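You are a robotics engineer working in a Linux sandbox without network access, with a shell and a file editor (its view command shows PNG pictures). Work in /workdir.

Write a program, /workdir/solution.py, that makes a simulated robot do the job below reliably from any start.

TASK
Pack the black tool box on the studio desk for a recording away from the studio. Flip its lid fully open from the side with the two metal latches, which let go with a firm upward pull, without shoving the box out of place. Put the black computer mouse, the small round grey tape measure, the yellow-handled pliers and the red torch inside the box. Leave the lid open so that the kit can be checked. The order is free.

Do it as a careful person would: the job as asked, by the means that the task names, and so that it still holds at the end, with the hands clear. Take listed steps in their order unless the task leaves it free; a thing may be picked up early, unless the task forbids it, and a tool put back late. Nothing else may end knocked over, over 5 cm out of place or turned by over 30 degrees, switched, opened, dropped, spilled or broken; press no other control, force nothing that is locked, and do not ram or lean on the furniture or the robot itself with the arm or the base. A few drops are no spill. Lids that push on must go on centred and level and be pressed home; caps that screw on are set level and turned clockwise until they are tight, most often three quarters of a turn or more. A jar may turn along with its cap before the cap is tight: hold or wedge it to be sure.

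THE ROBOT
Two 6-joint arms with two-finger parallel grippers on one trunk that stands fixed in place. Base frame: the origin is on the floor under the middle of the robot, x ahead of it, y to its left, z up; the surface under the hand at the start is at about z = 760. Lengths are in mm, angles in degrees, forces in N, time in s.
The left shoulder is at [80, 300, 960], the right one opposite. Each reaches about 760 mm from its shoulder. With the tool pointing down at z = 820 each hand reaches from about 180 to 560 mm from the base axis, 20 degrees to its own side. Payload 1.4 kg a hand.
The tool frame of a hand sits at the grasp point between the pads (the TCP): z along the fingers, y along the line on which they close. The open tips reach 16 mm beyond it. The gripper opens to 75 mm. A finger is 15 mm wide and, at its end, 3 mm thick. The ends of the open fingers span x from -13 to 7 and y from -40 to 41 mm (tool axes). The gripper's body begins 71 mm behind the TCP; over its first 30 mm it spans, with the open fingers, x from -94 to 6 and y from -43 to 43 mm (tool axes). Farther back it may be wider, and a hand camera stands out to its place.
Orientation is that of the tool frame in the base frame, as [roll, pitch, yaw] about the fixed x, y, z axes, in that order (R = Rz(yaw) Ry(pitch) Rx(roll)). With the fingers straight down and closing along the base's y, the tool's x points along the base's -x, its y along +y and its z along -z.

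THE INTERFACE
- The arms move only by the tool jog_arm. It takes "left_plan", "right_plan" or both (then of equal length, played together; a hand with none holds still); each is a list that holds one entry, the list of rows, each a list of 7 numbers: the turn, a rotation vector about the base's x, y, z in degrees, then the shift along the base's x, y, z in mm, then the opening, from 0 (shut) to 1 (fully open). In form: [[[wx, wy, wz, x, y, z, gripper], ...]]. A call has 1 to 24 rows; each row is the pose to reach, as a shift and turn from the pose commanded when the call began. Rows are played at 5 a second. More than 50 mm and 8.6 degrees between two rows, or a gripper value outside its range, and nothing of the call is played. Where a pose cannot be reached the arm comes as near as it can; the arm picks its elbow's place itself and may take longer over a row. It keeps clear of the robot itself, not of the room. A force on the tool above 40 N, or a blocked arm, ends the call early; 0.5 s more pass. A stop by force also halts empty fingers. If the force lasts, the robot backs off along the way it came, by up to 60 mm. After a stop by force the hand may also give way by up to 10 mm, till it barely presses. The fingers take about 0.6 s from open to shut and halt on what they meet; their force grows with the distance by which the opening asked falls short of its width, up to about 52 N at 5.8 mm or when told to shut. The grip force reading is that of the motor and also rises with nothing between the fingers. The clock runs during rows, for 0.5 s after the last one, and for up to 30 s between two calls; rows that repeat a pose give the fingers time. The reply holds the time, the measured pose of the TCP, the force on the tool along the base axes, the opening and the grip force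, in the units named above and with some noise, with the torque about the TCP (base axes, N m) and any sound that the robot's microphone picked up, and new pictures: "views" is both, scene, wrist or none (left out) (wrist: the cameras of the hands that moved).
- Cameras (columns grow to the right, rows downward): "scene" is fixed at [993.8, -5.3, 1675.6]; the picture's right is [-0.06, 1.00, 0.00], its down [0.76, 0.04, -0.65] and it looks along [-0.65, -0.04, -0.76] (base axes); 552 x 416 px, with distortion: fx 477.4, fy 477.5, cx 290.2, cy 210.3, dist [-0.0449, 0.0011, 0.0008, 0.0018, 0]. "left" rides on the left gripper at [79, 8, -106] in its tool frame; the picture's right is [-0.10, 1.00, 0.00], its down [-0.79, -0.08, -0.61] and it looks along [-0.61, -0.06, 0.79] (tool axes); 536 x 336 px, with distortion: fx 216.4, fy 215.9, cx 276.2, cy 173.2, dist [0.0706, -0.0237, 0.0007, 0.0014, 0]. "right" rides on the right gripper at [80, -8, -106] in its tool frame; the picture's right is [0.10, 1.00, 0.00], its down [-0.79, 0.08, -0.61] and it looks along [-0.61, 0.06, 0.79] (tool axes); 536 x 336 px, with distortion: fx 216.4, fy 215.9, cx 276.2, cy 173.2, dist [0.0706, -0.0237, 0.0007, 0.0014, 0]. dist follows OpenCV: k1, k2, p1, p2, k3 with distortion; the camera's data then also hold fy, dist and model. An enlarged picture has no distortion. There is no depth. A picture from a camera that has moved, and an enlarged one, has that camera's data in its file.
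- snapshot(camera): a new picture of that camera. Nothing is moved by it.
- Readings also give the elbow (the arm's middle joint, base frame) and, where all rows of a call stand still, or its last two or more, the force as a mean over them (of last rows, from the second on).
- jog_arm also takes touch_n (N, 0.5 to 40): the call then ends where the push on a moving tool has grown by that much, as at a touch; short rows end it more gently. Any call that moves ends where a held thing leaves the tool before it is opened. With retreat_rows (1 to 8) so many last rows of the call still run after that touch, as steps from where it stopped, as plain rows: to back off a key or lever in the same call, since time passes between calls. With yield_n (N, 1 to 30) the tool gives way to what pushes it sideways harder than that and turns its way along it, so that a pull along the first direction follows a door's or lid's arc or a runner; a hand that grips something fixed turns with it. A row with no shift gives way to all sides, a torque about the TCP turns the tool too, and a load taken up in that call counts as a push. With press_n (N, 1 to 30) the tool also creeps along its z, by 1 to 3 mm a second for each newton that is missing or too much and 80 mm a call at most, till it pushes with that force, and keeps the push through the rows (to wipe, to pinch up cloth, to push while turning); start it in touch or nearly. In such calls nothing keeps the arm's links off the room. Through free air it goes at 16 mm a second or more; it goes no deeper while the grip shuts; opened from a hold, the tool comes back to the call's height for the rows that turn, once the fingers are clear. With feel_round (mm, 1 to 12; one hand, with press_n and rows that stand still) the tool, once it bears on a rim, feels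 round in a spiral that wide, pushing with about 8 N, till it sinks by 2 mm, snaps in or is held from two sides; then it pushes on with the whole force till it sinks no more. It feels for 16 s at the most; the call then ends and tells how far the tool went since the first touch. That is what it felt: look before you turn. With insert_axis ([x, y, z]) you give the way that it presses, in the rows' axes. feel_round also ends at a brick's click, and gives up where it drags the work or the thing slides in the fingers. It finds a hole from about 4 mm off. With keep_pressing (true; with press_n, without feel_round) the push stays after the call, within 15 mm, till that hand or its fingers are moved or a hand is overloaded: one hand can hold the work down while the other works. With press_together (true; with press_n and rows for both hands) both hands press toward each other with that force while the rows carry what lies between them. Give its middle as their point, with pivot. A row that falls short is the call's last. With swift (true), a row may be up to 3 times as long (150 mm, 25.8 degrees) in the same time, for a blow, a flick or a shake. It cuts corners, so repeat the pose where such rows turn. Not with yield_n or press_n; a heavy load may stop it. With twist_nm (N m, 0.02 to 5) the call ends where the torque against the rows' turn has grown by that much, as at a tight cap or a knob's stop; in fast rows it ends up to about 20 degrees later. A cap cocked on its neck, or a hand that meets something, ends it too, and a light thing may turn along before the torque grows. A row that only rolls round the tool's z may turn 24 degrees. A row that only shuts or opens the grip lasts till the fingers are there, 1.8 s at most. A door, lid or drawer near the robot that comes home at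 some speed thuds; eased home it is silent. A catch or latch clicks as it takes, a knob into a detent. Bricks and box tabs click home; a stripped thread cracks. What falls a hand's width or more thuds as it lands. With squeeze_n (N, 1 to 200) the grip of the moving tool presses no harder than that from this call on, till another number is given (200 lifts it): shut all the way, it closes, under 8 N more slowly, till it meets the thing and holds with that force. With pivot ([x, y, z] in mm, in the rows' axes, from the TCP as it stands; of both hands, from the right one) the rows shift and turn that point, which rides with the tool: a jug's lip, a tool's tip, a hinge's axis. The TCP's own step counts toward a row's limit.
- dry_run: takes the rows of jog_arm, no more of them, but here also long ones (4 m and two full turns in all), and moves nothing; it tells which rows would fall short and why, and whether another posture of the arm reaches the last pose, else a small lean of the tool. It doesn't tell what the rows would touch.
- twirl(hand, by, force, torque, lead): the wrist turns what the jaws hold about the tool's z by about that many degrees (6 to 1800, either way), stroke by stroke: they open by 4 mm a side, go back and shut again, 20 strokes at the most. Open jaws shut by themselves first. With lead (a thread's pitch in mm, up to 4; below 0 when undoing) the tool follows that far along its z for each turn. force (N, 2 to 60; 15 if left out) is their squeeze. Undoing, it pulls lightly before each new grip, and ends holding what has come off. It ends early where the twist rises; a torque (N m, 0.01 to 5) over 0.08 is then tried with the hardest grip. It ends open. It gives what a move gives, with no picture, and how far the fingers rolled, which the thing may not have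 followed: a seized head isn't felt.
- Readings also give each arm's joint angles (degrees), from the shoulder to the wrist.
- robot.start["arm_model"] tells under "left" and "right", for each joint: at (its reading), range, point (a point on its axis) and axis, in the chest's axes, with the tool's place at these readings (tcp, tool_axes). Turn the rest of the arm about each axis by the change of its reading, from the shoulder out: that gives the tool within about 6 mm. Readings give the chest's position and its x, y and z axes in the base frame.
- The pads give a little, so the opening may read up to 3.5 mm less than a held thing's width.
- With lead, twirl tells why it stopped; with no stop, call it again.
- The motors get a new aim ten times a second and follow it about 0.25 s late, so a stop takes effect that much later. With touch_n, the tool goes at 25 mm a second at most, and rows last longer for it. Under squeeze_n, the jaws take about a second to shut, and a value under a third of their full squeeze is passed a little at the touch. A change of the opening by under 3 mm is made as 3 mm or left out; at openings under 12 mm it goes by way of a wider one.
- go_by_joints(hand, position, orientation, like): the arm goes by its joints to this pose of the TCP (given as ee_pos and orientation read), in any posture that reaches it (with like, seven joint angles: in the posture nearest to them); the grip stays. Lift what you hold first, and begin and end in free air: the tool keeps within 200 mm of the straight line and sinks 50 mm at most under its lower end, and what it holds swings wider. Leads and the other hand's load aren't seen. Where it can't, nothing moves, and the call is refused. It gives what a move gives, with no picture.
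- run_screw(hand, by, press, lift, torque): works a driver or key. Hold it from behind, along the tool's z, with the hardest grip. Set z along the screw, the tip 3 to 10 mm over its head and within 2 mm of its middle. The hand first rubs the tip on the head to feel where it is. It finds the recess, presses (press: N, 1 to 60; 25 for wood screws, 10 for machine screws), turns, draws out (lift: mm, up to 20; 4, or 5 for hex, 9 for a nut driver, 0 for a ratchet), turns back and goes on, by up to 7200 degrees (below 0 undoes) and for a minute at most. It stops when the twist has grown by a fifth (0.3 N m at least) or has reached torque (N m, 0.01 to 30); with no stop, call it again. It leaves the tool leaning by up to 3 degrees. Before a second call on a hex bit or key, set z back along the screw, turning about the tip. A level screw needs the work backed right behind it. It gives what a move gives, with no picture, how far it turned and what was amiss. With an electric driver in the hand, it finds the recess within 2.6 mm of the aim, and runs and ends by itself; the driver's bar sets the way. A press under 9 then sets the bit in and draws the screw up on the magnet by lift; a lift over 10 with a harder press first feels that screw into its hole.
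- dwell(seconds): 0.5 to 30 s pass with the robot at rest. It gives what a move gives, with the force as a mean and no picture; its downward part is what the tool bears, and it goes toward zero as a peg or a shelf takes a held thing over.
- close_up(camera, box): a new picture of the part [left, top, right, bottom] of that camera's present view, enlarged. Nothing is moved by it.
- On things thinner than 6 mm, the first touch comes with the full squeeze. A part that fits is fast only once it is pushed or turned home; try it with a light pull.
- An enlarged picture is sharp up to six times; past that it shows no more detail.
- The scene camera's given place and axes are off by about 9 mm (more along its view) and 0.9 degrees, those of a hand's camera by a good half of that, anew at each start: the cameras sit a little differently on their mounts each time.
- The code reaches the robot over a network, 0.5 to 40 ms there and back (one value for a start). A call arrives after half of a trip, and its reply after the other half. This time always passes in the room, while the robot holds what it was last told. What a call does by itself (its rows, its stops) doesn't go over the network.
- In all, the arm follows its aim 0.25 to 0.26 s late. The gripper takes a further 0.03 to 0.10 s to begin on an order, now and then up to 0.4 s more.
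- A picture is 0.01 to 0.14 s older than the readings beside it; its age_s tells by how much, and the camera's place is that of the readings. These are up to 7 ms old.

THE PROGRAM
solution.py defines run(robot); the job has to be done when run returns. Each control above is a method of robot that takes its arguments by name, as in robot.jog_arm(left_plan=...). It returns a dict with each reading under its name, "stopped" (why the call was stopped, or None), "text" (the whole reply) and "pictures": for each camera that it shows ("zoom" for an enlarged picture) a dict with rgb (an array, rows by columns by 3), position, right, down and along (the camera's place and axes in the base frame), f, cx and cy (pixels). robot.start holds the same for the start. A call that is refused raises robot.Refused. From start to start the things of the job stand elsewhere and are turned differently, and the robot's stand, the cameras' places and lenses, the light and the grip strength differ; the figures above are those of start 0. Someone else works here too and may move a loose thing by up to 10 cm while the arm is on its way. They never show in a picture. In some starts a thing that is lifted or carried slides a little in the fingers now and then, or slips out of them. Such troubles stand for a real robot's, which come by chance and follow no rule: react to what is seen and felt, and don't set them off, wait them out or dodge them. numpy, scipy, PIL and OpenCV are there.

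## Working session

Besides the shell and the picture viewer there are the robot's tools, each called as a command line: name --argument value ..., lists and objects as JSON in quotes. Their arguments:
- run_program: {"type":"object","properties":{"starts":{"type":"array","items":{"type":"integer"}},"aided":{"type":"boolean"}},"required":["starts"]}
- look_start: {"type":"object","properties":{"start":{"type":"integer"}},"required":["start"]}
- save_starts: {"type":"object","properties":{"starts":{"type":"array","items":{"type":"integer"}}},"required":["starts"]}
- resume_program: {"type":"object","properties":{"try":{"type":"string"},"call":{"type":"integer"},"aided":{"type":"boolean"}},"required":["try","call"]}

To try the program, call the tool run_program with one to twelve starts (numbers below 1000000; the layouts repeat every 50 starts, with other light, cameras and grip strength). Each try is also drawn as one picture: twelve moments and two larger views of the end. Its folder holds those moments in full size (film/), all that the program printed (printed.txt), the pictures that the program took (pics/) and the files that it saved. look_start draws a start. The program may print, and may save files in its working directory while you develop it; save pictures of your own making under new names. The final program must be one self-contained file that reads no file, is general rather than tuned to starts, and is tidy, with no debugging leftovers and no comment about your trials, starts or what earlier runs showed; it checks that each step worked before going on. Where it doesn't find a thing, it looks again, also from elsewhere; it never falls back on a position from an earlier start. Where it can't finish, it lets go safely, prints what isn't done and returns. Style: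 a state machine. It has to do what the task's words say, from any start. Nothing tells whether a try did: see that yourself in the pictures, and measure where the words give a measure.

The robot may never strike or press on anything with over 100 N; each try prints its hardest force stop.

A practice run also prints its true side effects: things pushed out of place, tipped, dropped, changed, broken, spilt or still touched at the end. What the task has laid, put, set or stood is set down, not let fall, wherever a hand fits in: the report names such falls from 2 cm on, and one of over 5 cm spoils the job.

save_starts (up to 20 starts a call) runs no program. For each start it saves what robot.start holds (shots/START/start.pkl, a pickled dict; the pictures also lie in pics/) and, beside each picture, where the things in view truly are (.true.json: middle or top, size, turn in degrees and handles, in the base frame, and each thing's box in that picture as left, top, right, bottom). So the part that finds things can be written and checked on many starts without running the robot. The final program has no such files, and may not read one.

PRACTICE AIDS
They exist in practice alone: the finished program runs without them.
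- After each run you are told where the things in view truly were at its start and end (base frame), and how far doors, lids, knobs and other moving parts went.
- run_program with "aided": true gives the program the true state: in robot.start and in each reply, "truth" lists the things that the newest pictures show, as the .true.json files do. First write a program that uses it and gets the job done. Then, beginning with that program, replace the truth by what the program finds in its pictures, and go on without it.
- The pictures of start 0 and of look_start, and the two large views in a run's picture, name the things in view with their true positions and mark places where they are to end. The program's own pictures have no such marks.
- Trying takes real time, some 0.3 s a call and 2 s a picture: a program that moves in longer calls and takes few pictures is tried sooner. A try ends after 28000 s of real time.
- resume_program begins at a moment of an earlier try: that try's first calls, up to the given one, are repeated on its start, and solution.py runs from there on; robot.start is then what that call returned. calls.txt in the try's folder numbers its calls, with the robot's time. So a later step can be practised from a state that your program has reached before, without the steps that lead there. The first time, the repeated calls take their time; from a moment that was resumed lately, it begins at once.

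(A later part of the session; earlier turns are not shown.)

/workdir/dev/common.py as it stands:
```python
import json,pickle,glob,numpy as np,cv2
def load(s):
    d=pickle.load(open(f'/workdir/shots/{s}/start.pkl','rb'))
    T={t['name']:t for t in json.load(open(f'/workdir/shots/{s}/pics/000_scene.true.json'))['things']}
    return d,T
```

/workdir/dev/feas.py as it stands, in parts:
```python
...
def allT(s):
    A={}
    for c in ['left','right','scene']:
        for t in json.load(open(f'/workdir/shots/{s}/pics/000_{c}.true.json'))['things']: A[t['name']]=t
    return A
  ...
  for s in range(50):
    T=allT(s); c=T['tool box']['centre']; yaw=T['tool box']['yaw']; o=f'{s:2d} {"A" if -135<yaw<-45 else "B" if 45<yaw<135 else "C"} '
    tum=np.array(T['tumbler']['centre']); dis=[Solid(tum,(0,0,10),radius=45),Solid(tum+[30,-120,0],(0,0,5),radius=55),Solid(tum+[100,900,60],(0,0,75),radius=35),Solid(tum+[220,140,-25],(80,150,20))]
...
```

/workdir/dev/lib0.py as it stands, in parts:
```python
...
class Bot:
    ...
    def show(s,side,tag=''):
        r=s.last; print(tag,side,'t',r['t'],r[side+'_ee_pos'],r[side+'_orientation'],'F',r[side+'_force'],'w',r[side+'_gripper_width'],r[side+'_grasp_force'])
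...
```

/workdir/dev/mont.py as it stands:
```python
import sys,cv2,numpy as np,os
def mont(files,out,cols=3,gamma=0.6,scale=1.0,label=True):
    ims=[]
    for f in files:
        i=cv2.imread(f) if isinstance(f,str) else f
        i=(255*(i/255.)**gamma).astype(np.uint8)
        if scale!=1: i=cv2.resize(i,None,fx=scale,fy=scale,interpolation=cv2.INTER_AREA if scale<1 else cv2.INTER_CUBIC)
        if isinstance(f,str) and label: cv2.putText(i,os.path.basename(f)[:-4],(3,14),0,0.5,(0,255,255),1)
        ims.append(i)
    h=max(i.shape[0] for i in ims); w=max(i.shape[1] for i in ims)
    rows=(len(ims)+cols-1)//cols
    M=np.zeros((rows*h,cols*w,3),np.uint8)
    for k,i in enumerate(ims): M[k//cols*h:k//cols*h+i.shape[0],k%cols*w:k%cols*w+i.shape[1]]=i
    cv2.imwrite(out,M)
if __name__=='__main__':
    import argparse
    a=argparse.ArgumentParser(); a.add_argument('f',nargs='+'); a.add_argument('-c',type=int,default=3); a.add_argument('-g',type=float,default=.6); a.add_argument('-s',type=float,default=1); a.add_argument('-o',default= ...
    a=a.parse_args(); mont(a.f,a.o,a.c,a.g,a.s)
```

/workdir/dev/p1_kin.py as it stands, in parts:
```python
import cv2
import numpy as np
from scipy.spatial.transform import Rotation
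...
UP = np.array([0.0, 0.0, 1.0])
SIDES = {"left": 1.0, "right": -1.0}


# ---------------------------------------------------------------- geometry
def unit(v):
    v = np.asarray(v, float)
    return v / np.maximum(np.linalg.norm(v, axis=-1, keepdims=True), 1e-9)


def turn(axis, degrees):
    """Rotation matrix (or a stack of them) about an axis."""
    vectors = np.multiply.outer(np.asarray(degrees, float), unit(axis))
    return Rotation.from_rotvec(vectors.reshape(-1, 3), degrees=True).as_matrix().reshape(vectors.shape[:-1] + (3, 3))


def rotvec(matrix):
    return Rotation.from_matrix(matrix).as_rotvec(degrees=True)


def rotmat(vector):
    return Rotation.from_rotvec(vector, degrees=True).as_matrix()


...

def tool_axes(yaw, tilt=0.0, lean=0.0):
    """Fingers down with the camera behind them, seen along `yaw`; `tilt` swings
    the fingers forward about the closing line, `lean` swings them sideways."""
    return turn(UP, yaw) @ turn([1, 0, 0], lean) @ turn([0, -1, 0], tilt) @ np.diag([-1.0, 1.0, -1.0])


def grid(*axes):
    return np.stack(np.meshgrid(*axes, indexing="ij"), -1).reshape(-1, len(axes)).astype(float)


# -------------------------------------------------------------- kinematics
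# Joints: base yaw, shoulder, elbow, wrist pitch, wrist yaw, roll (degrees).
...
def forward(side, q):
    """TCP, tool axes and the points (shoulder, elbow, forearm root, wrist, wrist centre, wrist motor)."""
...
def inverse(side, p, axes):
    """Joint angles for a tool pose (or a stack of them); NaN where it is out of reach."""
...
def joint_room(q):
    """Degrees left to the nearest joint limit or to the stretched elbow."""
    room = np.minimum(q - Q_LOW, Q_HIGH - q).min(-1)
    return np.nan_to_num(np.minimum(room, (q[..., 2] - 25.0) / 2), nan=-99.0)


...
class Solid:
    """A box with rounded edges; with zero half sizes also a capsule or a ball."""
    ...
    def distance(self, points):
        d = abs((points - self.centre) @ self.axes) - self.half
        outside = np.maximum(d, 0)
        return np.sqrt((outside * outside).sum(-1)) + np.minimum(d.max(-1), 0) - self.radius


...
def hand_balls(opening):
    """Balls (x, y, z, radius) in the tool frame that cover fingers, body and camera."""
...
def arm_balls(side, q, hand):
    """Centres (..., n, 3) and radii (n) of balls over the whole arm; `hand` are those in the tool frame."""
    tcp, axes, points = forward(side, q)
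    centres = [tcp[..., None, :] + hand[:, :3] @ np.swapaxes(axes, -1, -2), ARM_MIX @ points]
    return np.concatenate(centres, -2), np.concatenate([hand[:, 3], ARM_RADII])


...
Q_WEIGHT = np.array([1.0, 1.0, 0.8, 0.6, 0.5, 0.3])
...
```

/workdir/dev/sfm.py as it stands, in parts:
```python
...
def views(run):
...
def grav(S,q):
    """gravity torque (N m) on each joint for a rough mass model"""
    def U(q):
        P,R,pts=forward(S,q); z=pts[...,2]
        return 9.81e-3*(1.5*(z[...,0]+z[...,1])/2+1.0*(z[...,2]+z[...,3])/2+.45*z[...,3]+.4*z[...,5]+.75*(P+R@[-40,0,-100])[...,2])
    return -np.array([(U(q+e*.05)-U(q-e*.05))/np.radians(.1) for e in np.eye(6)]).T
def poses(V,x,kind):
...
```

```bash
cd /workdir/dev && cat > t1.py <<'E'
from sfm import *
from mont import mont
ims=[]
for run in ('../runs/015_start1','../runs/015_start10'):
    st,log,V=views(run)
    for S in SIDES:
        acc=0; VV=[v for v in V if v['S']==S]
        for v in VV:
            p=v['p']; K=np.array([[p['f'],0,p['cx']],[0,p['fy'],p['cy']],[0,0,1]])
            g=np.log(cv2.undistort(p['rgb'],K,np.array(p['dist'])).astype(np.float32).mean(2)+8); g=cv2.GaussianBlur(g,(0,0),.8)
            z=cv2.Scharr(g,-1,1,0)/32+1j*cv2.Scharr(g,-1,0,1)/32; acc=acc+z*z/(abs(z)**2+.03**2)
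        a=abs(acc)/len(VV); im=cv2.cvtColor(cv2.resize((a*255).astype(np.uint8),None,fx=2,fy=2,interpolation=cv2.INTER_CUBIC),cv2.COLOR_GRAY2BGR)
        print(S,v['mp'],p['f'],p['cx'],p['cy'],st[S+'_gripper_width'])
        for sg in(-1,1):
            for X in [(7,37.5,16),(7,37.5,-20),(7,37.5,-60),(-13,37.5,16),(-13,37.5,0),(-94,37.5,-71),(7,41,16),(7,58,-71)]:
                c=(np.array(X)*[1,sg,1]-v['mp'])@v['mR']; u=K@c/c[2]; cv2.circle(im,(int(u[0]*2+1),int(u[1]*2+1)),2,(0,0,255),-1)
        ims.append(im[240:,140:-60])
mont(ims,'../view/v.png',2,1)
E
python3 t1.py
```

```text
left [  78.66    8.47 -106.86] 216.4 276.2 173.2 75.0
right [  79.29   -8.22 -106.29] 216.4 276.2 173.2 75.0
left [  80.15    8.71 -106.47] 216.4 276.2 173.2 75.0
right [  79.59   -7.87 -105.67] 216.4 276.2 173.2 75.0
```

View /workdir/view/v.png

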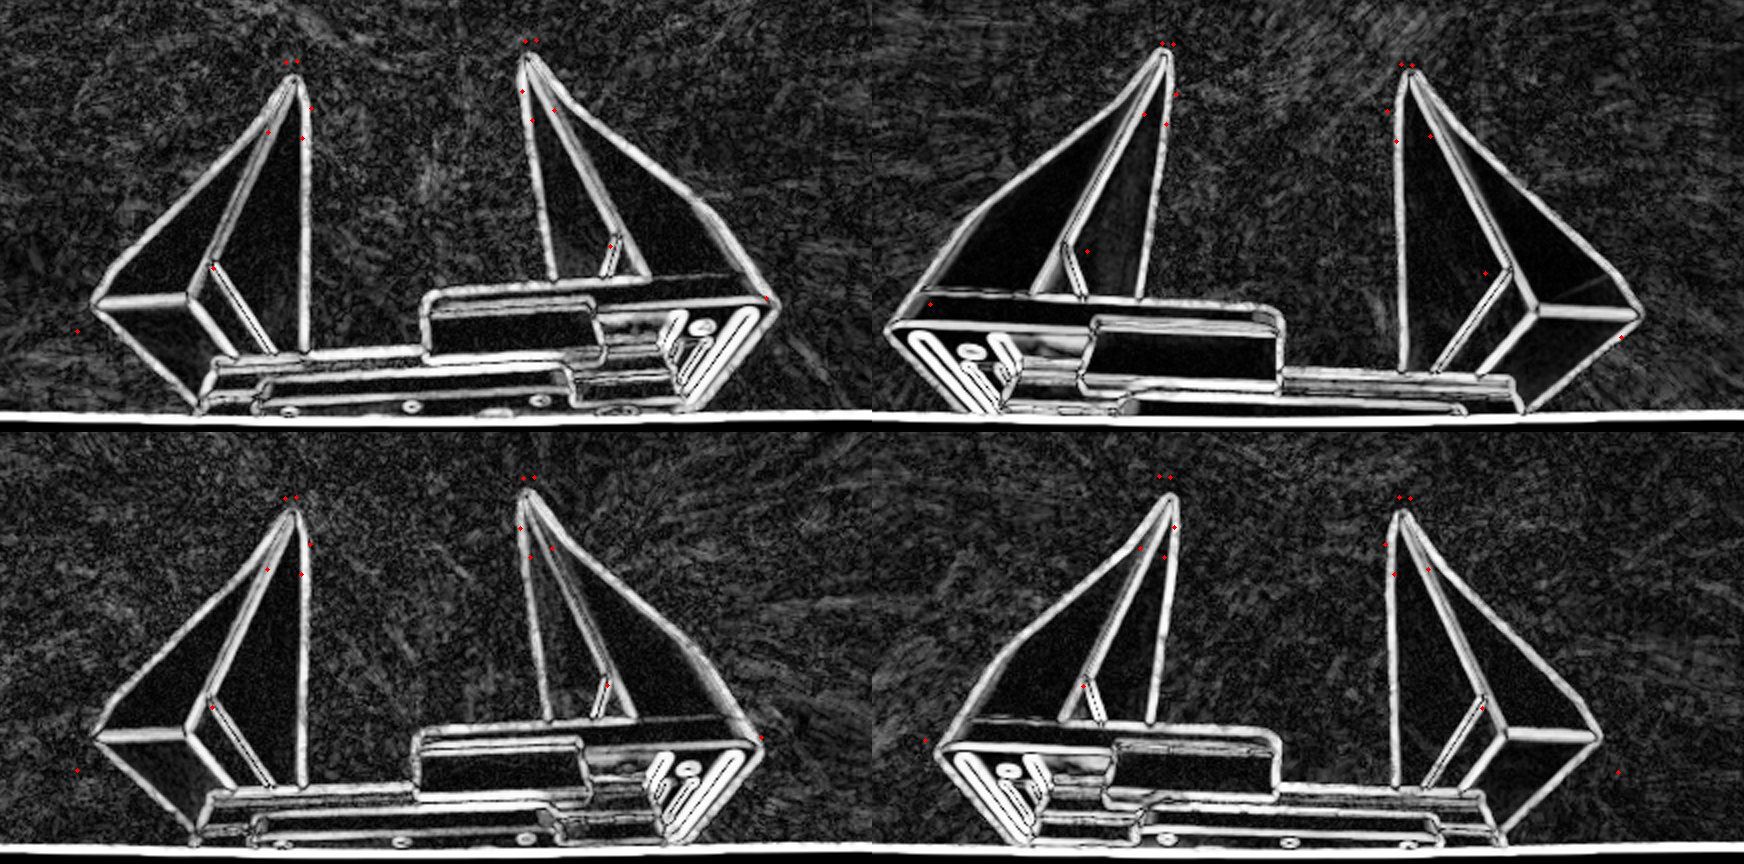

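```bash
cd /workdir/dev && cat > t2.py <<'E'
from sfm import *
from mont import mont
from feas import allT
# crops of each thing, with a top-down rectified picture at given height
rows=[]
for n,zz in (('computer mouse',772),('tape measure',794),('torch',779),('pliers',768)):
    ims=[]
    for s in (1,3,10,22):
        run=f'../runs/015_start{s}'; st,log,V=views(run); x,(P,C)=pickle.load(open(run+'/sfm.pkl','rb')); t=allT(s)[n]; X=np.array(t['centre'])
        for nm,kw,r in log:
            if nm=='close_up':
                p=r['pictures']['zoom']; d=X-p['position']; z=d@p['along']; u=np.array([p['cx']+p['f']*(d@p['right'])/z,p['cy']+p['f']*(d@p['down'])/z])
                if kw['box'][2]-kw['box'][0]<130 and abs(u-[276,208]).max()<30:
                    h=int(p['f']*(105 if n in('torch','pliers') else 75)/z); ims.append(cv2.resize(cv2.getRectSubPix(p['rgb'][...,::-1].copy(),(2*h,2*h),tuple(map(float,u))),(200,200),interpolation=cv2.INTER_AREA))
        c=[]
        for v,p,cc in zip(V,P,C):
            l=(X-p)@cc; u=l[:2]/l[2]*216+[276,173]
            if l[2]>0 and 40<u[0]<500 and 25<u[1]<130: c.append((np.linalg.norm(l),v,u,l[2]))
        for d,v,u,z in sorted(c,key=lambda a:a[0])[:1]:
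            h=int(216*(105 if n in('torch','pliers') else 75)/z); ims.append(cv2.resize(cv2.getRectSubPix(v['p']['rgb'][...,::-1].copy(),(2*h,2*h),tuple(map(float,u))),(200,200),interpolation=cv2.INTER_CUBIC))
    rows+=(ims+[np.zeros((200,200,3),np.uint8)]*8)[:8]
mont(rows,'../view/v.png',8,.5)
E
python3 t2.py
```

```text
(no output)
```

View /workdir/view/v.png

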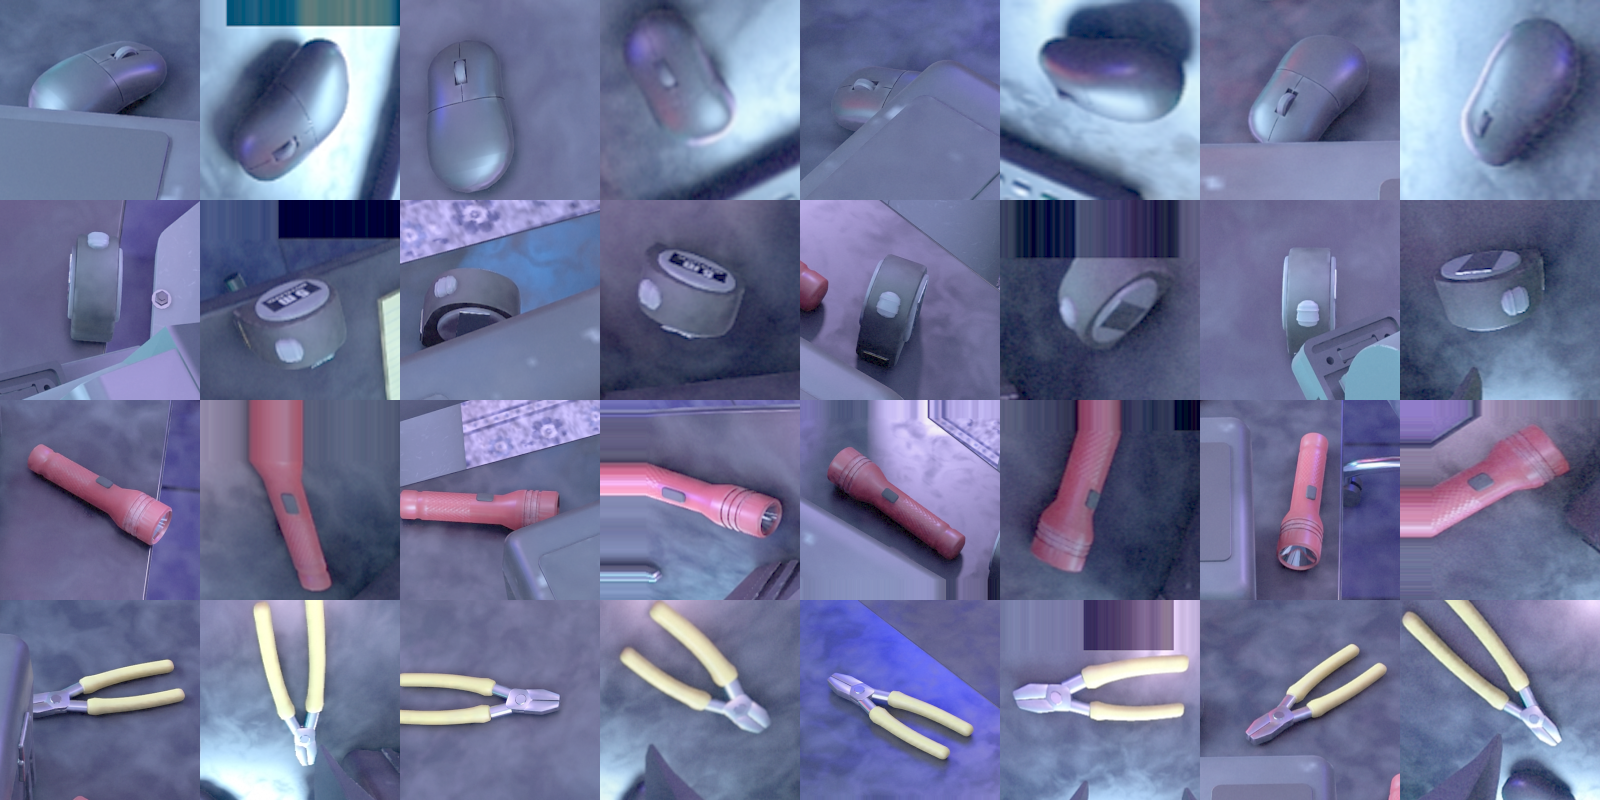

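```bash
cd /workdir/dev && cat > t3.py <<'E'
from p1_kin import *
from feas import allT,boxsol
np.set_printoptions(precision=2,suppress=True,linewidth=200)
rng=np.random.default_rng(1)
MP=np.array([80,-8,-106.]); MR=np.array([[.10,1,0],[-.79,.08,-.61],[-.61,.06,.79]]).T; MR=Rotation.from_matrix(MR).as_matrix()
S='right'
q=np.round(rng.uniform([-40,-50,35,0,-60,-110],[70,60,135,84,60,110],(400000,6))/5)*5
q[:,3]=np.minimum(q[:,3],80); q=q[joint_room(q)>4]
c,r=arm_balls(S,q,hand_balls(75)); P,R,_=forward(S,q)
ok=((c[...,2]-r).min(1)>995)&(c[...,1].max(1)<110)&(c[...,0].max(1)<720)&(c[...,1].min(1)>-620)&(P[:,2]<1200)&(P[:,0]>170)&(R[:,2,2]<-.5)
q=q[ok][:30000]; print(len(q))
def cam(q,x=np.zeros(12)):
    P,R,_=forward(S,q+x[:6]); return P+R@(rotmat(x[9:12])@MP+x[6:9]), R@rotmat(x[9:12])@MR
P,C=cam(q)
# targets: true places over layouts with box occlusion
X=[];BX=[]
for s in range(50):
    T=allT(s); b=Solid([*T['tool box']['centre'][:2],843],(200,104,83),turn(UP,T['tool box']['yaw']))
    for n in('computer mouse','tape measure','torch','pliers','tumbler'): X.append((T[n]['centre'],b,2 if n[0]=='c' or n[:2]=='ta' else .5))
    if s%4==0:
        for e in(-170,170): X.append((b.centre+b.axes@[e,0,85],None,2))
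def cover(P,C,mir):
    out=[]
    for x,b,w in X:
        x=np.array(x,float); m=np.array([1,mir,1.]); d=x*m-P; l=np.einsum('ni,nij->nj',d,C); u=l[:,:2]/l[:,2:]*216+[276,173]; D=np.linalg.norm(d,axis=1)
        v=(l[:,2]>0)&(u[:,0]>40)&(u[:,0]<500)&(u[:,1]>22)&((u[:,1]<125)|(u[:,1]-125<(abs(u[:,0]-276)-110)*.8))
        if b is not None:
            for t in(.1,.2,.3,.4,.5): v&=b.distance((x*m-d*t)*m)>10
        out.append(v*np.minimum(1,380/D)**2*(abs(d[:,2])/D)**2)
    return np.array(out).T
cov=cover(P,C,1)+cover(P,C,-1); W=np.array([x[2] for x in X])
keep=np.argsort(-(cov@W))[:9000]; q,P,C,cov=q[keep],P[keep],C[keep],cov[keep]
# pose jacobians: 12 calib + 7 frame
J=np.zeros((len(q),6,19))
for k in range(12):
    e=np.zeros(12); e[k]=.1; p,c_=cam(q,e); J[:,:3,k]=(p-P)/.1; J[:,3:,k]=rotvec(c_@np.swapaxes(C,1,2))/.1
for k in range(3):
    J[:,k,12+k]=1; e=np.eye(3)[k]; J[:,:3,15+k]=np.cross(e,P-[450,0,900])*np.pi/180; J[:,3+k,15+k]=1
J[:,:3,18]=(P-[450,0,900])*.01
Jw=J/np.array([1.5]*3+[.3]*3)[:,None]; I=np.einsum('nij,nik->njk',Jw,Jw)
prior=np.diag(1/np.array([2]*6+[1]*3+[.5]*3+[50]*3+[3,3,.5]+[1.])**2)
wk=grid([280,420,560],[-400,-200,0,150],[0,30],[-50,50]); wp=np.c_[wk[:,:2],780+0*wk[:,0]]; wq=inverse(S,wp,np.array([tool_axes(np.degrees(np.arctan2(y+300,x-60))+a,t) for x,y,t,a in wk])); m=joint_room(wq)>0; wq,wp=wq[m],wp[m]
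G=np.zeros((len(wq),3,19))
for k in range(6): G[:,:,k]=(forward(S,wq+np.eye(6)[k]*.1)[0]-wp)/.1
for k in range(3): G[:,k,12+k]=1; G[:,:,15+k]=np.cross(np.eye(3)[k],wp-[450,0,900])*np.pi/180
G[:,:,18]=(wp-[450,0,900])*.01; GG=np.einsum('nij,nik->jk',G,G)/len(G)
def val(sel,cand):
    c=cov[sel].sum(0)+cov[cand]; A=prior+I[sel].sum(0)+I[cand]; sd=np.sqrt(np.einsum('nij,ji->n',np.linalg.inv(A),GG))
    return (np.log(c+.3)@W)/W.sum()-.5*sd,sd,c
N=10; sel=list(rng.choice(len(q),N)); al=np.arange(len(q))
for it in range(3*N):
    o=sel[:it%N]+sel[it%N+1:]; v,sd,c=val(o,al); b=v.argmax(); sel[it%N]=b
print(sd[b],np.percentile(c[b],[0,2,10,50,90]))
Q=q[sel]
import itertools
order=[int(np.argmin(np.linalg.norm((Q-[0,10,100,70,0,0])*Q_WEIGHT,axis=1)))]
while len(order)<N: order.append(min((i for i in range(N) if i not in order),key=lambda i:np.linalg.norm((Q[i]-Q[order[-1]])*Q_WEIGHT)))
for i in order: print(Q[i].astype(int).tolist(),P[sel[i]].round(),C[sel[i]][:,2],round(cov[sel[i]]@W))
E
time python3 t3.py
```

```text
30000
2.290242231714068 [0.   0.19 0.97 3.49 4.75]
[-25, 30, 70, 75, 40, 75] [ 448. -339. 1157.] [ 0.3  -0.06 -0.95] 120
[-40, 10, 95, 65, 35, 110] [ 422. -431. 1166.] [-0.   -0.04 -1.  ] 106
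[-35, -5, 110, 80, 35, 100] [ 349. -337. 1164.] [-0.13  0.04 -0.99] 132
[-20, -40, 95, 75, 20, -75] [ 153. -434. 1222.] [ 0.73  0.62 -0.27] 65
[40, -40, 115, 65, 10, 40] [  62. -190. 1127.] [ 0.84  0.44 -0.32] 99
[45, 5, 105, 45, -35, -95] [ 391. -160. 1156.] [ 0.2   0.25 -0.95] 108
[55, 10, 95, 60, -40, -110] [ 380.  -62. 1182.] [ 0.07 -0.06 -1.  ] 100
[30, 30, 65, 75, -30, -65] [ 444. -229. 1152.] [ 0.27  0.27 -0.92] 129
[50, 20, 70, 80, -5, 60] [ 186.    2. 1115.] [ 0.74  0.01 -0.67] 157
[30, 30, 35, 80, 30, 100] [ 335.   17. 1302.] [ 0.53  0.15 -0.84] 113
real	0m9.570s
user	0m10.535s
sys	0m0.963s
```

```bash
cd /workdir/dev && cat > t4.py <<'E'
from sfm import *
rows=[]
for s in (1,3,10,22):
    st,log=pickle.load(open(f'../runs/015_start{s}/log.pkl','rb'))
    pose=lambda r,S:(np.array(r[S+'_ee_pos']),Rotation.from_euler('xyz',r[S+'_orientation'],degrees=True).as_matrix())
    for S in SIDES:
        aim=pose(st,S); D=[]
        for n,kw,r in log:
            if S+'_plan' in kw:
                W=np.array(kw[S+'_plan'][0]); Q=inverse(S,aim[0]+W[:,3:6],rotmat(W[:,:3])@aim[1]); q0=inverse(S,*aim); aim=(aim[0]+W[-1,3:6],rotmat(W[-1,:3])@aim[1])
                if len(W)<3 or np.abs(W[-1]-W[-2]).max()>0: continue
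                qr=inverse(S,*pose(r,S)); D.append(np.r_[Q[-1]-qr,np.clip(Q[-1]-Q[max(0,len(Q)-6)],-3,3)/3,grav(S,qr)])
        D=np.array(D); o=[]
        for j in range(6):
            A=np.c_[np.ones(len(D)),D[:,6+j]]; c=np.linalg.lstsq(A,D[:,j],rcond=None)[0]; o.append('%5.2f %5.2f (%.2f)'%(*c,np.std(D[:,j]-A@c)))
        print(s,S[0],len(D),' | '.join(o))
print(log[3][2]['text'])
E
python3 t4.py
```

```text
1 l 11  0.00  0.13 (0.23) |  0.13  0.49 (0.30) | -0.36  0.64 (0.52) |  0.20  0.29 (0.27) | -0.11  0.27 (0.19) | -0.05  0.37 (0.15)
1 r 14 -0.07  0.34 (0.18) |  0.15  0.39 (0.27) | -0.12  0.31 (0.20) |  0.09  0.29 (0.28) |  0.09  0.46 (0.23) | -0.10  0.33 (0.30)
3 l 11 -0.00  0.14 (0.17) |  0.10  0.30 (0.23) | -0.04  0.46 (0.21) |  0.00  0.40 (0.20) | -0.04  0.35 (0.21) |  0.10  0.32 (0.29)
3 r 14  0.05  0.22 (0.15) |  0.10  0.54 (0.30) | -0.29  0.43 (0.35) |  0.21  0.38 (0.22) | -0.05  0.39 (0.15) |  0.10  0.33 (0.20)
10 l 11  0.04  0.27 (0.24) |  0.21  0.27 (0.33) | -0.21  0.16 (0.34) |  0.00  0.34 (0.23) | -0.08  0.29 (0.22) | -0.02  0.26 (0.13)
10 r 14  0.09  0.31 (0.22) | -0.11  0.33 (0.32) |  0.14  0.56 (0.46) | -0.02  0.60 (0.33) | -0.02  0.41 (0.21) | -0.03  0.33 (0.26)
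22 l 11 -0.08  0.19 (0.27) |  0.06  0.48 (0.35) |  0.03  0.50 (0.45) | -0.13  0.38 (0.37) | -0.01  0.55 (0.22) |  0.11  0.16 (0.19)
22 r 14 -0.02  0.23 (0.20) |  0.12  0.41 (0.30) | -0.11  0.49 (0.19) | -0.08  0.31 (0.27) |  0.13  0.42 (0.15) | -0.06  0.32 (0.22)
t: 6.2
left_ee_pos: [292.2, 435.1, 1087.0]
left_orientation: [179.8, 24.6, -149.9]
left_force: [2.8, 0.7, 1.6]
left_torque: [0.0, 0.06, 0.08]
left_gripper_width: 74.9
left_grasp_force: 0.1
left_joint angles: [-30.1, -9.0, 0.0, 88.7, 75.8, 90.2, 0.1]
left_elbow: [41.0, 289.0, 1221.1]
right_ee_pos: [292.4, -431.5, 1085.0]
right_orientation: [-179.9, 24.6, 150.5]
right_force: [1.7, -0.8, 3.4]
right_torque: [0.04, 0.05, 0.0]
right_gripper_width: 74.9
right_grasp_force: 0.0
right_joint angles: [-29.4, -9.6, 0.0, 89.7, 75.3, 90.2, 0.1]
right_elbow: [39.1, -288.2, 1220.1]
right joints allow a turn about the tool's z of: [120.0, -120.0]
chest position: [0.0, 0.0, 960.0]
chest axes: [[1.0, 0.0, 0.0], [0.0, 1.0, 0.0], [0.0, 0.0, 1.0]]
```

```bash
cd /workdir/dev
python3 - <<'E'
s=open('p1_kin.py').read()
s=s.replace('''def tool_axes(yaw''','''def about(axis, degrees):
    """Rotation matrices about the x (0), y (1) or z (2) axis."""
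    angle = np.radians(np.asarray(degrees, float))
    i, j = (axis + 1) % 3, (axis + 2) % 3
    matrix = np.zeros(angle.shape + (3, 3))
    matrix[..., axis, axis] = 1
    matrix[..., i, i] = matrix[..., j, j] = np.cos(angle)
    matrix[..., j, i], matrix[..., i, j] = np.sin(angle), -np.sin(angle)
    return matrix


def apply(matrix, vector):
    return (matrix @ np.asarray(vector, float)[..., None])[..., 0]


def tool_axes(yaw''')
s=s.replace('''    return turn(UP, yaw) @ turn([1, 0, 0], lean) @ turn([0, -1, 0], tilt) @ np.diag([-1.0, 1.0, -1.0])''','''    return about(2, yaw) @ about(0, lean) @ about(1, 180.0 - np.asarray(tilt))''')
s=s.replace('''# -------------------------------------------------------------- kinematics''','''def climb(score, points, spread, rounds=6, keep=8, children=200, low=-np.inf, high=np.inf):
    """Best point and score of a random search that narrows round the best of `points`."""
    values = score(points)
    for i in range(rounds):
        best = np.argsort(-values)[:keep]
        noise = RANDOM.normal(size=(children, points.shape[1]))
        noise *= (RANDOM.uniform(size=noise.shape) < 0.7) * np.multiply(spread, 0.15 ** (i / rounds))
        new = np.clip(points[RANDOM.choice(best, children)] + noise, low, high)
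        points, values = np.vstack([points[best], new]), np.append(values[best], score(new))
    return points[values.argmax()], values.max()


# -------------------------------------------------------------- kinematics''')
s=s.replace('''SIDES = {"left": 1.0, "right": -1.0}
''','''SIDES = {"left": 1.0, "right": -1.0}
RANDOM = np.random.default_rng(1)
''')
s=s.replace("import cv2\n","import itertools\n\nimport cv2\n")
open('p1_kin.py','w').write(s)
E
cat > p2_eye.py <<'E'


# ---------------------------------------------------------------- pictures

GRIPPER_OUTLINE = np.array([(210, 128), (232, 128), (240, 245), (310, 245), (312, 135), (342, 135),
                            (480, 260), (470, 336), (80, 336), (70, 255)])
CHANNELS = {"grey": ((1 / 3, 1 / 3, 1 / 3), 0.012), "red": ((1, -0.7, -0.3), 0.07), "yellow": ((0.4, 0.6, -1), 0.07)}


def blur(image, sigma):
    return cv2.GaussianBlur(image, (0, 0), sigma)


def reading_pose(reply, side):
    return (np.array(reply[side + "_ee_pos"], float),
            Rotation.from_euler("xyz", reply[side + "_orientation"], degrees=True).as_matrix())


class View:
    """A hand camera's picture without distortion; `position` and `axes` are set by the calibration."""

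    def __init__(self, side, reply):
        picture = reply["pictures"][side]
        tcp, tool = reading_pose(reply, side)
        self.side, self.q = side, inverse(side, tcp, tool)
        self.position = np.array(picture["position"], float)
        self.axes = np.stack([picture["right"], picture["down"], picture["along"]], 1).astype(float)
        self.mount = (tool.T @ (self.position - tcp), tool.T @ self.axes)
        self.focal = np.array([picture["f"], picture.get("fy", picture["f"])], float)
        self.middle = np.array([picture["cx"], picture["cy"]], float)
        lens = np.array([[self.focal[0], 0, self.middle[0]], [0, self.focal[1], self.middle[1]], [0, 0, 1]])
        height, width = picture["rgb"].shape[:2]
        maps = cv2.initUndistortRectifyMap(lens, np.array(picture.get("dist", np.zeros(5)), float), None, lens,
                                           (width, height), cv2.CV_32FC1)
        self.rgb = cv2.remap(np.ascontiguousarray(picture["rgb"]), *maps, cv2.INTER_CUBIC, None, cv2.BORDER_REPLICATE)
        self.mask = ((maps[0] > 2) & (maps[0] < width - 3) & (maps[1] > 2) & (maps[1] < height - 3)).astype(np.uint8)
        cv2.fillPoly(self.mask, [GRIPPER_OUTLINE], 0)

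    def edges(self, channel):
        """Edge strength times (cos, sin) of twice the edge's angle, so that its polarity does not matter."""
        mix, noise = CHANNELS[channel]
        image = blur(np.log(self.rgb.astype(np.float32) + 10) @ np.float32(mix), 0.9)
        gx, gy = cv2.Scharr(image, -1, 1, 0) / 32, cv2.Scharr(image, -1, 0, 1) / 32
        norm = 3.0 * blur(gx * gx + gy * gy, 3.5) + noise ** 2
        return np.dstack([(gx * gx - gy * gy) / norm, 2 * gx * gy / norm])

    def features(self):
        """Rays and descriptors of the picture's distinctive points."""
        grey = (255 * np.sqrt(self.rgb.mean(2) / 255)).astype(np.uint8)
        points, found = cv2.SIFT_create(1500, contrastThreshold=0.012).detectAndCompute(grey, self.mask)
        if len(points) < 2:
            return np.zeros((2, 3)), np.zeros((2, 128), np.float32)
        flat = (np.array([point.pt for point in points]) - self.middle) / self.focal
        return np.c_[flat, np.ones(len(flat))], np.sqrt(found / found.sum(1, keepdims=True))


# ------------------------------------------------------------ edge matching
# A shape is a table of edge pieces: point, tangent, facing, rounding radius,
# the cosine down to which it faces the camera, and a weight.

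def edge(corners, facing, radius=0.0, limit=0.1, step=10.0, weight=1.0):
    """Pieces along a polyline; `facing` is a direction or a function of the points."""
    corners = np.array(corners, float)
    run = np.r_[0, np.cumsum(np.linalg.norm(np.diff(corners, axis=0), axis=1))]
    stops = np.linspace(0, run[-1], max(int(round(run[-1] / step)), 1) + 1)
    ends = np.stack([np.interp(stops, run, column) for column in corners.T], 1)
    points = (ends[1:] + ends[:-1]) / 2
    faces = unit(facing(points) if callable(facing) else np.tile(facing, (len(points), 1)))
    return np.c_[points, unit(np.diff(ends, axis=0)), faces, np.tile([radius, limit, weight], (len(points), 1))]


def mirrored(shape, axis):
    flip = np.ones(12)
    flip[[axis, axis + 3, axis + 6]] = -1
    return np.vstack([shape, shape * flip])


def edge_field(edges, mask, sigma):
    soft = blur(edges * mask[..., None], sigma) * (1 + sigma * sigma) ** 0.4 if sigma else edges * mask[..., None]
    return np.dstack([soft, mask]).astype(np.float32)


def project_edges(shape, centres, axes, view):
    """Pixels, picture normals and weights of a shape's pieces, for a stack of poses."""
    shape = shape.astype(np.float32)
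    point, tangent, facing, (radius, limit, weight) = shape[:, :3], shape[:, 3:6], shape[:, 6:9], shape[:, 9:].T
    back = np.swapaxes(axes, -1, -2)
    ray = point - apply(back, view.position - centres).astype(np.float32)[:, None]
    depth = np.sqrt(np.einsum("nek,nek->ne", ray, ray))
    normal = np.cross(tangent, ray)
    length = np.sqrt(np.einsum("nek,nek->ne", normal, normal)) + 1e-6
    side = np.einsum("nek,ek->ne", normal, facing) / length
    shown = np.where(radius > 0, abs(side), -np.einsum("nek,ek->ne", ray, facing) / depth) > limit
    to_camera = (back @ view.axes).astype(np.float32)
    seen = (ray + normal * (np.sign(side) * radius / length)[..., None]) @ to_camera
    normal = (normal @ to_camera)[..., :2]
    pixels = seen[..., :2] / np.maximum(seen[..., 2:], 1) * np.float32(view.focal) + np.float32(view.middle)
    return pixels, normal, shown * weight * length / depth * np.minimum(1, 330 / depth)


def edge_support(shape, centres, axes, view, field):
    """How much edge the picture shows along the shape, and how much of the shape it could show."""
    pixels, normal, weight = project_edges(shape, centres, axes, view)
    found = cv2.remap(field, pixels, None, cv2.INTER_LINEAR)
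    nx, ny = normal[..., 0], normal[..., 1]
    along = (found[..., 0] * (nx * nx - ny * ny) + found[..., 1] * 2 * nx * ny) / (nx * nx + ny * ny + 1e-6)
    return (weight * along).sum(1), (weight * found[..., 2]).sum(1)
E
cat > t5.py <<'E'
exec(open('p1_kin.py').read()+open('p2_eye.py').read())
from common import load
import pickle,copy
from scipy.optimize import minimize
np.set_printoptions(precision=1,suppress=True,linewidth=200)
def fingers(v):
    a,b,c,d,e,f,g=v
    return mirrored(np.vstack([edge([(a,37.5,5),(b,37.5,-50)],(1,0,0),limit=-2,step=4),edge([(c,37.5,-15),(d,37.5,-60)],(1,0,0),limit=-2,step=4),edge([(7,e,0),(7,f,-45)],(1,0,0),limit=-2,step=4)]),1)
VV=[]
for s in range(50):
    st,_=load(s)
    for S in SIDES:
        v=View(S,st); v.position,v.axes=v.mount; E=v.edges('grey'); VV.append((v,edge_field(E,np.ones_like(v.mask),2),edge_field(E,np.ones_like(v.mask),0)))
print(np.array([v.mount[0] for v,_,_ in VV])[::2].std(0),np.array([v.mount[0] for v,_,_ in VV])[::2].mean(0))
def sc(sh,x,v,F): a,b=edge_support(sh,x,np.eye(3)[None].repeat(len(x),0),v,F); return a/b
P=np.array([3,4,-22,-80,43,60,0.])
sh=np.zeros((100,3))
for it in range(5):
    M=fingers(P); vals=[]
    for i,(v,F2,F0) in enumerate(VV):
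        x,_=climb(lambda x:sc(M,x,v,F2)-.0003*(x*x).sum(1),grid(*[np.arange(-10,11,2.5)]*3),[1.5]*3,3,4,40)
        sh[i],val=climb(lambda x:sc(M,x,v,F0),x[None],[1.]*3,5,4,60); vals.append(val)
    print(P,'shift L',sh[::2].mean(0),'R',sh[1::2].mean(0),'sd',sh.std(0),np.percentile(vals,[0,10,50]).round(2).tolist())
    m=np.median(sh,0)*[1,0,1]; sh-=m
    f=lambda p,k:-np.mean([sc(fingers(p),sh[i:i+1],VV[i][0],VV[i][k])[0] for i in range(0,100,3)])
    for k in(1,2):
        for idx in([0,1],[2,3],[4,5]):
            def g(y): p=P.copy(); p[idx]=y; return f(p,k)
            P[idx]=minimize(g,P[idx],method='Nelder-Mead',options=dict(initial_simplex=P[idx]+np.array([[0,0],[3,0],[0,3]])/k,maxfev=40)).x
ims=[]
for i in (2,3,20,21):
    v=VV[i][0]; im=cv2.resize((255*(v.rgb[...,::-1]/255)**.5).astype(np.uint8),None,fx=2,fy=2); px=project_edges(M,sh[i:i+1],np.eye(3)[None],v)[0][0]
    for u in px: cv2.circle(im,(int(u[0]*2+1),int(u[1]*2+1)),1,(0,255,255),-1)
    ims.append(im[240:600,200:-200])
from mont import mont; mont(ims,'../view/v.png',2,1)
E
time python3 t5.py
```

```text
[0.8 0.4 1. ] [  79.4    7.8 -106.9]
[  3.   4. -22. -80.  43.  60.   0.] shift L [-2.1 -0.3 -3. ] R [-0.6 -0.4 -3.6] sd [3.7 3.6 4.9] [0.18, 0.25, 0.31]
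[ 13.2  11.9 -26.2 -56.   40.3  58.2   0. ] shift L [-1.5 -0.3  0.4] R [ 0.2 -0.7 -0.1] sd [4.1 3.3 4.6] [0.29, 0.38, 0.48]
[  6.   11.5 -26.4 -55.9  39.8  57.8   0. ] shift L [-1.3 -0.2  0.8] R [ 0.5 -0.8  0.1] sd [4.1 3.3 4.6] [0.28, 0.41, 0.54]
[  5.8  11.2 -26.8 -55.8  39.7  57.6   0. ] shift L [-0.9 -0.1  0.2] R [ 0.8 -0.8 -0.3] sd [4.1 3.3 4.6] [0.28, 0.42, 0.53]
[  5.7  11.2 -27.  -55.7  39.7  57.7   0. ] shift L [-1.  -0.1  0.3] R [ 0.8 -0.8 -0.4] sd [4.1 3.3 4.5] [0.29, 0.42, 0.52]
real	0m16.310s
user	0m15.885s
sys	0m0.680s
```

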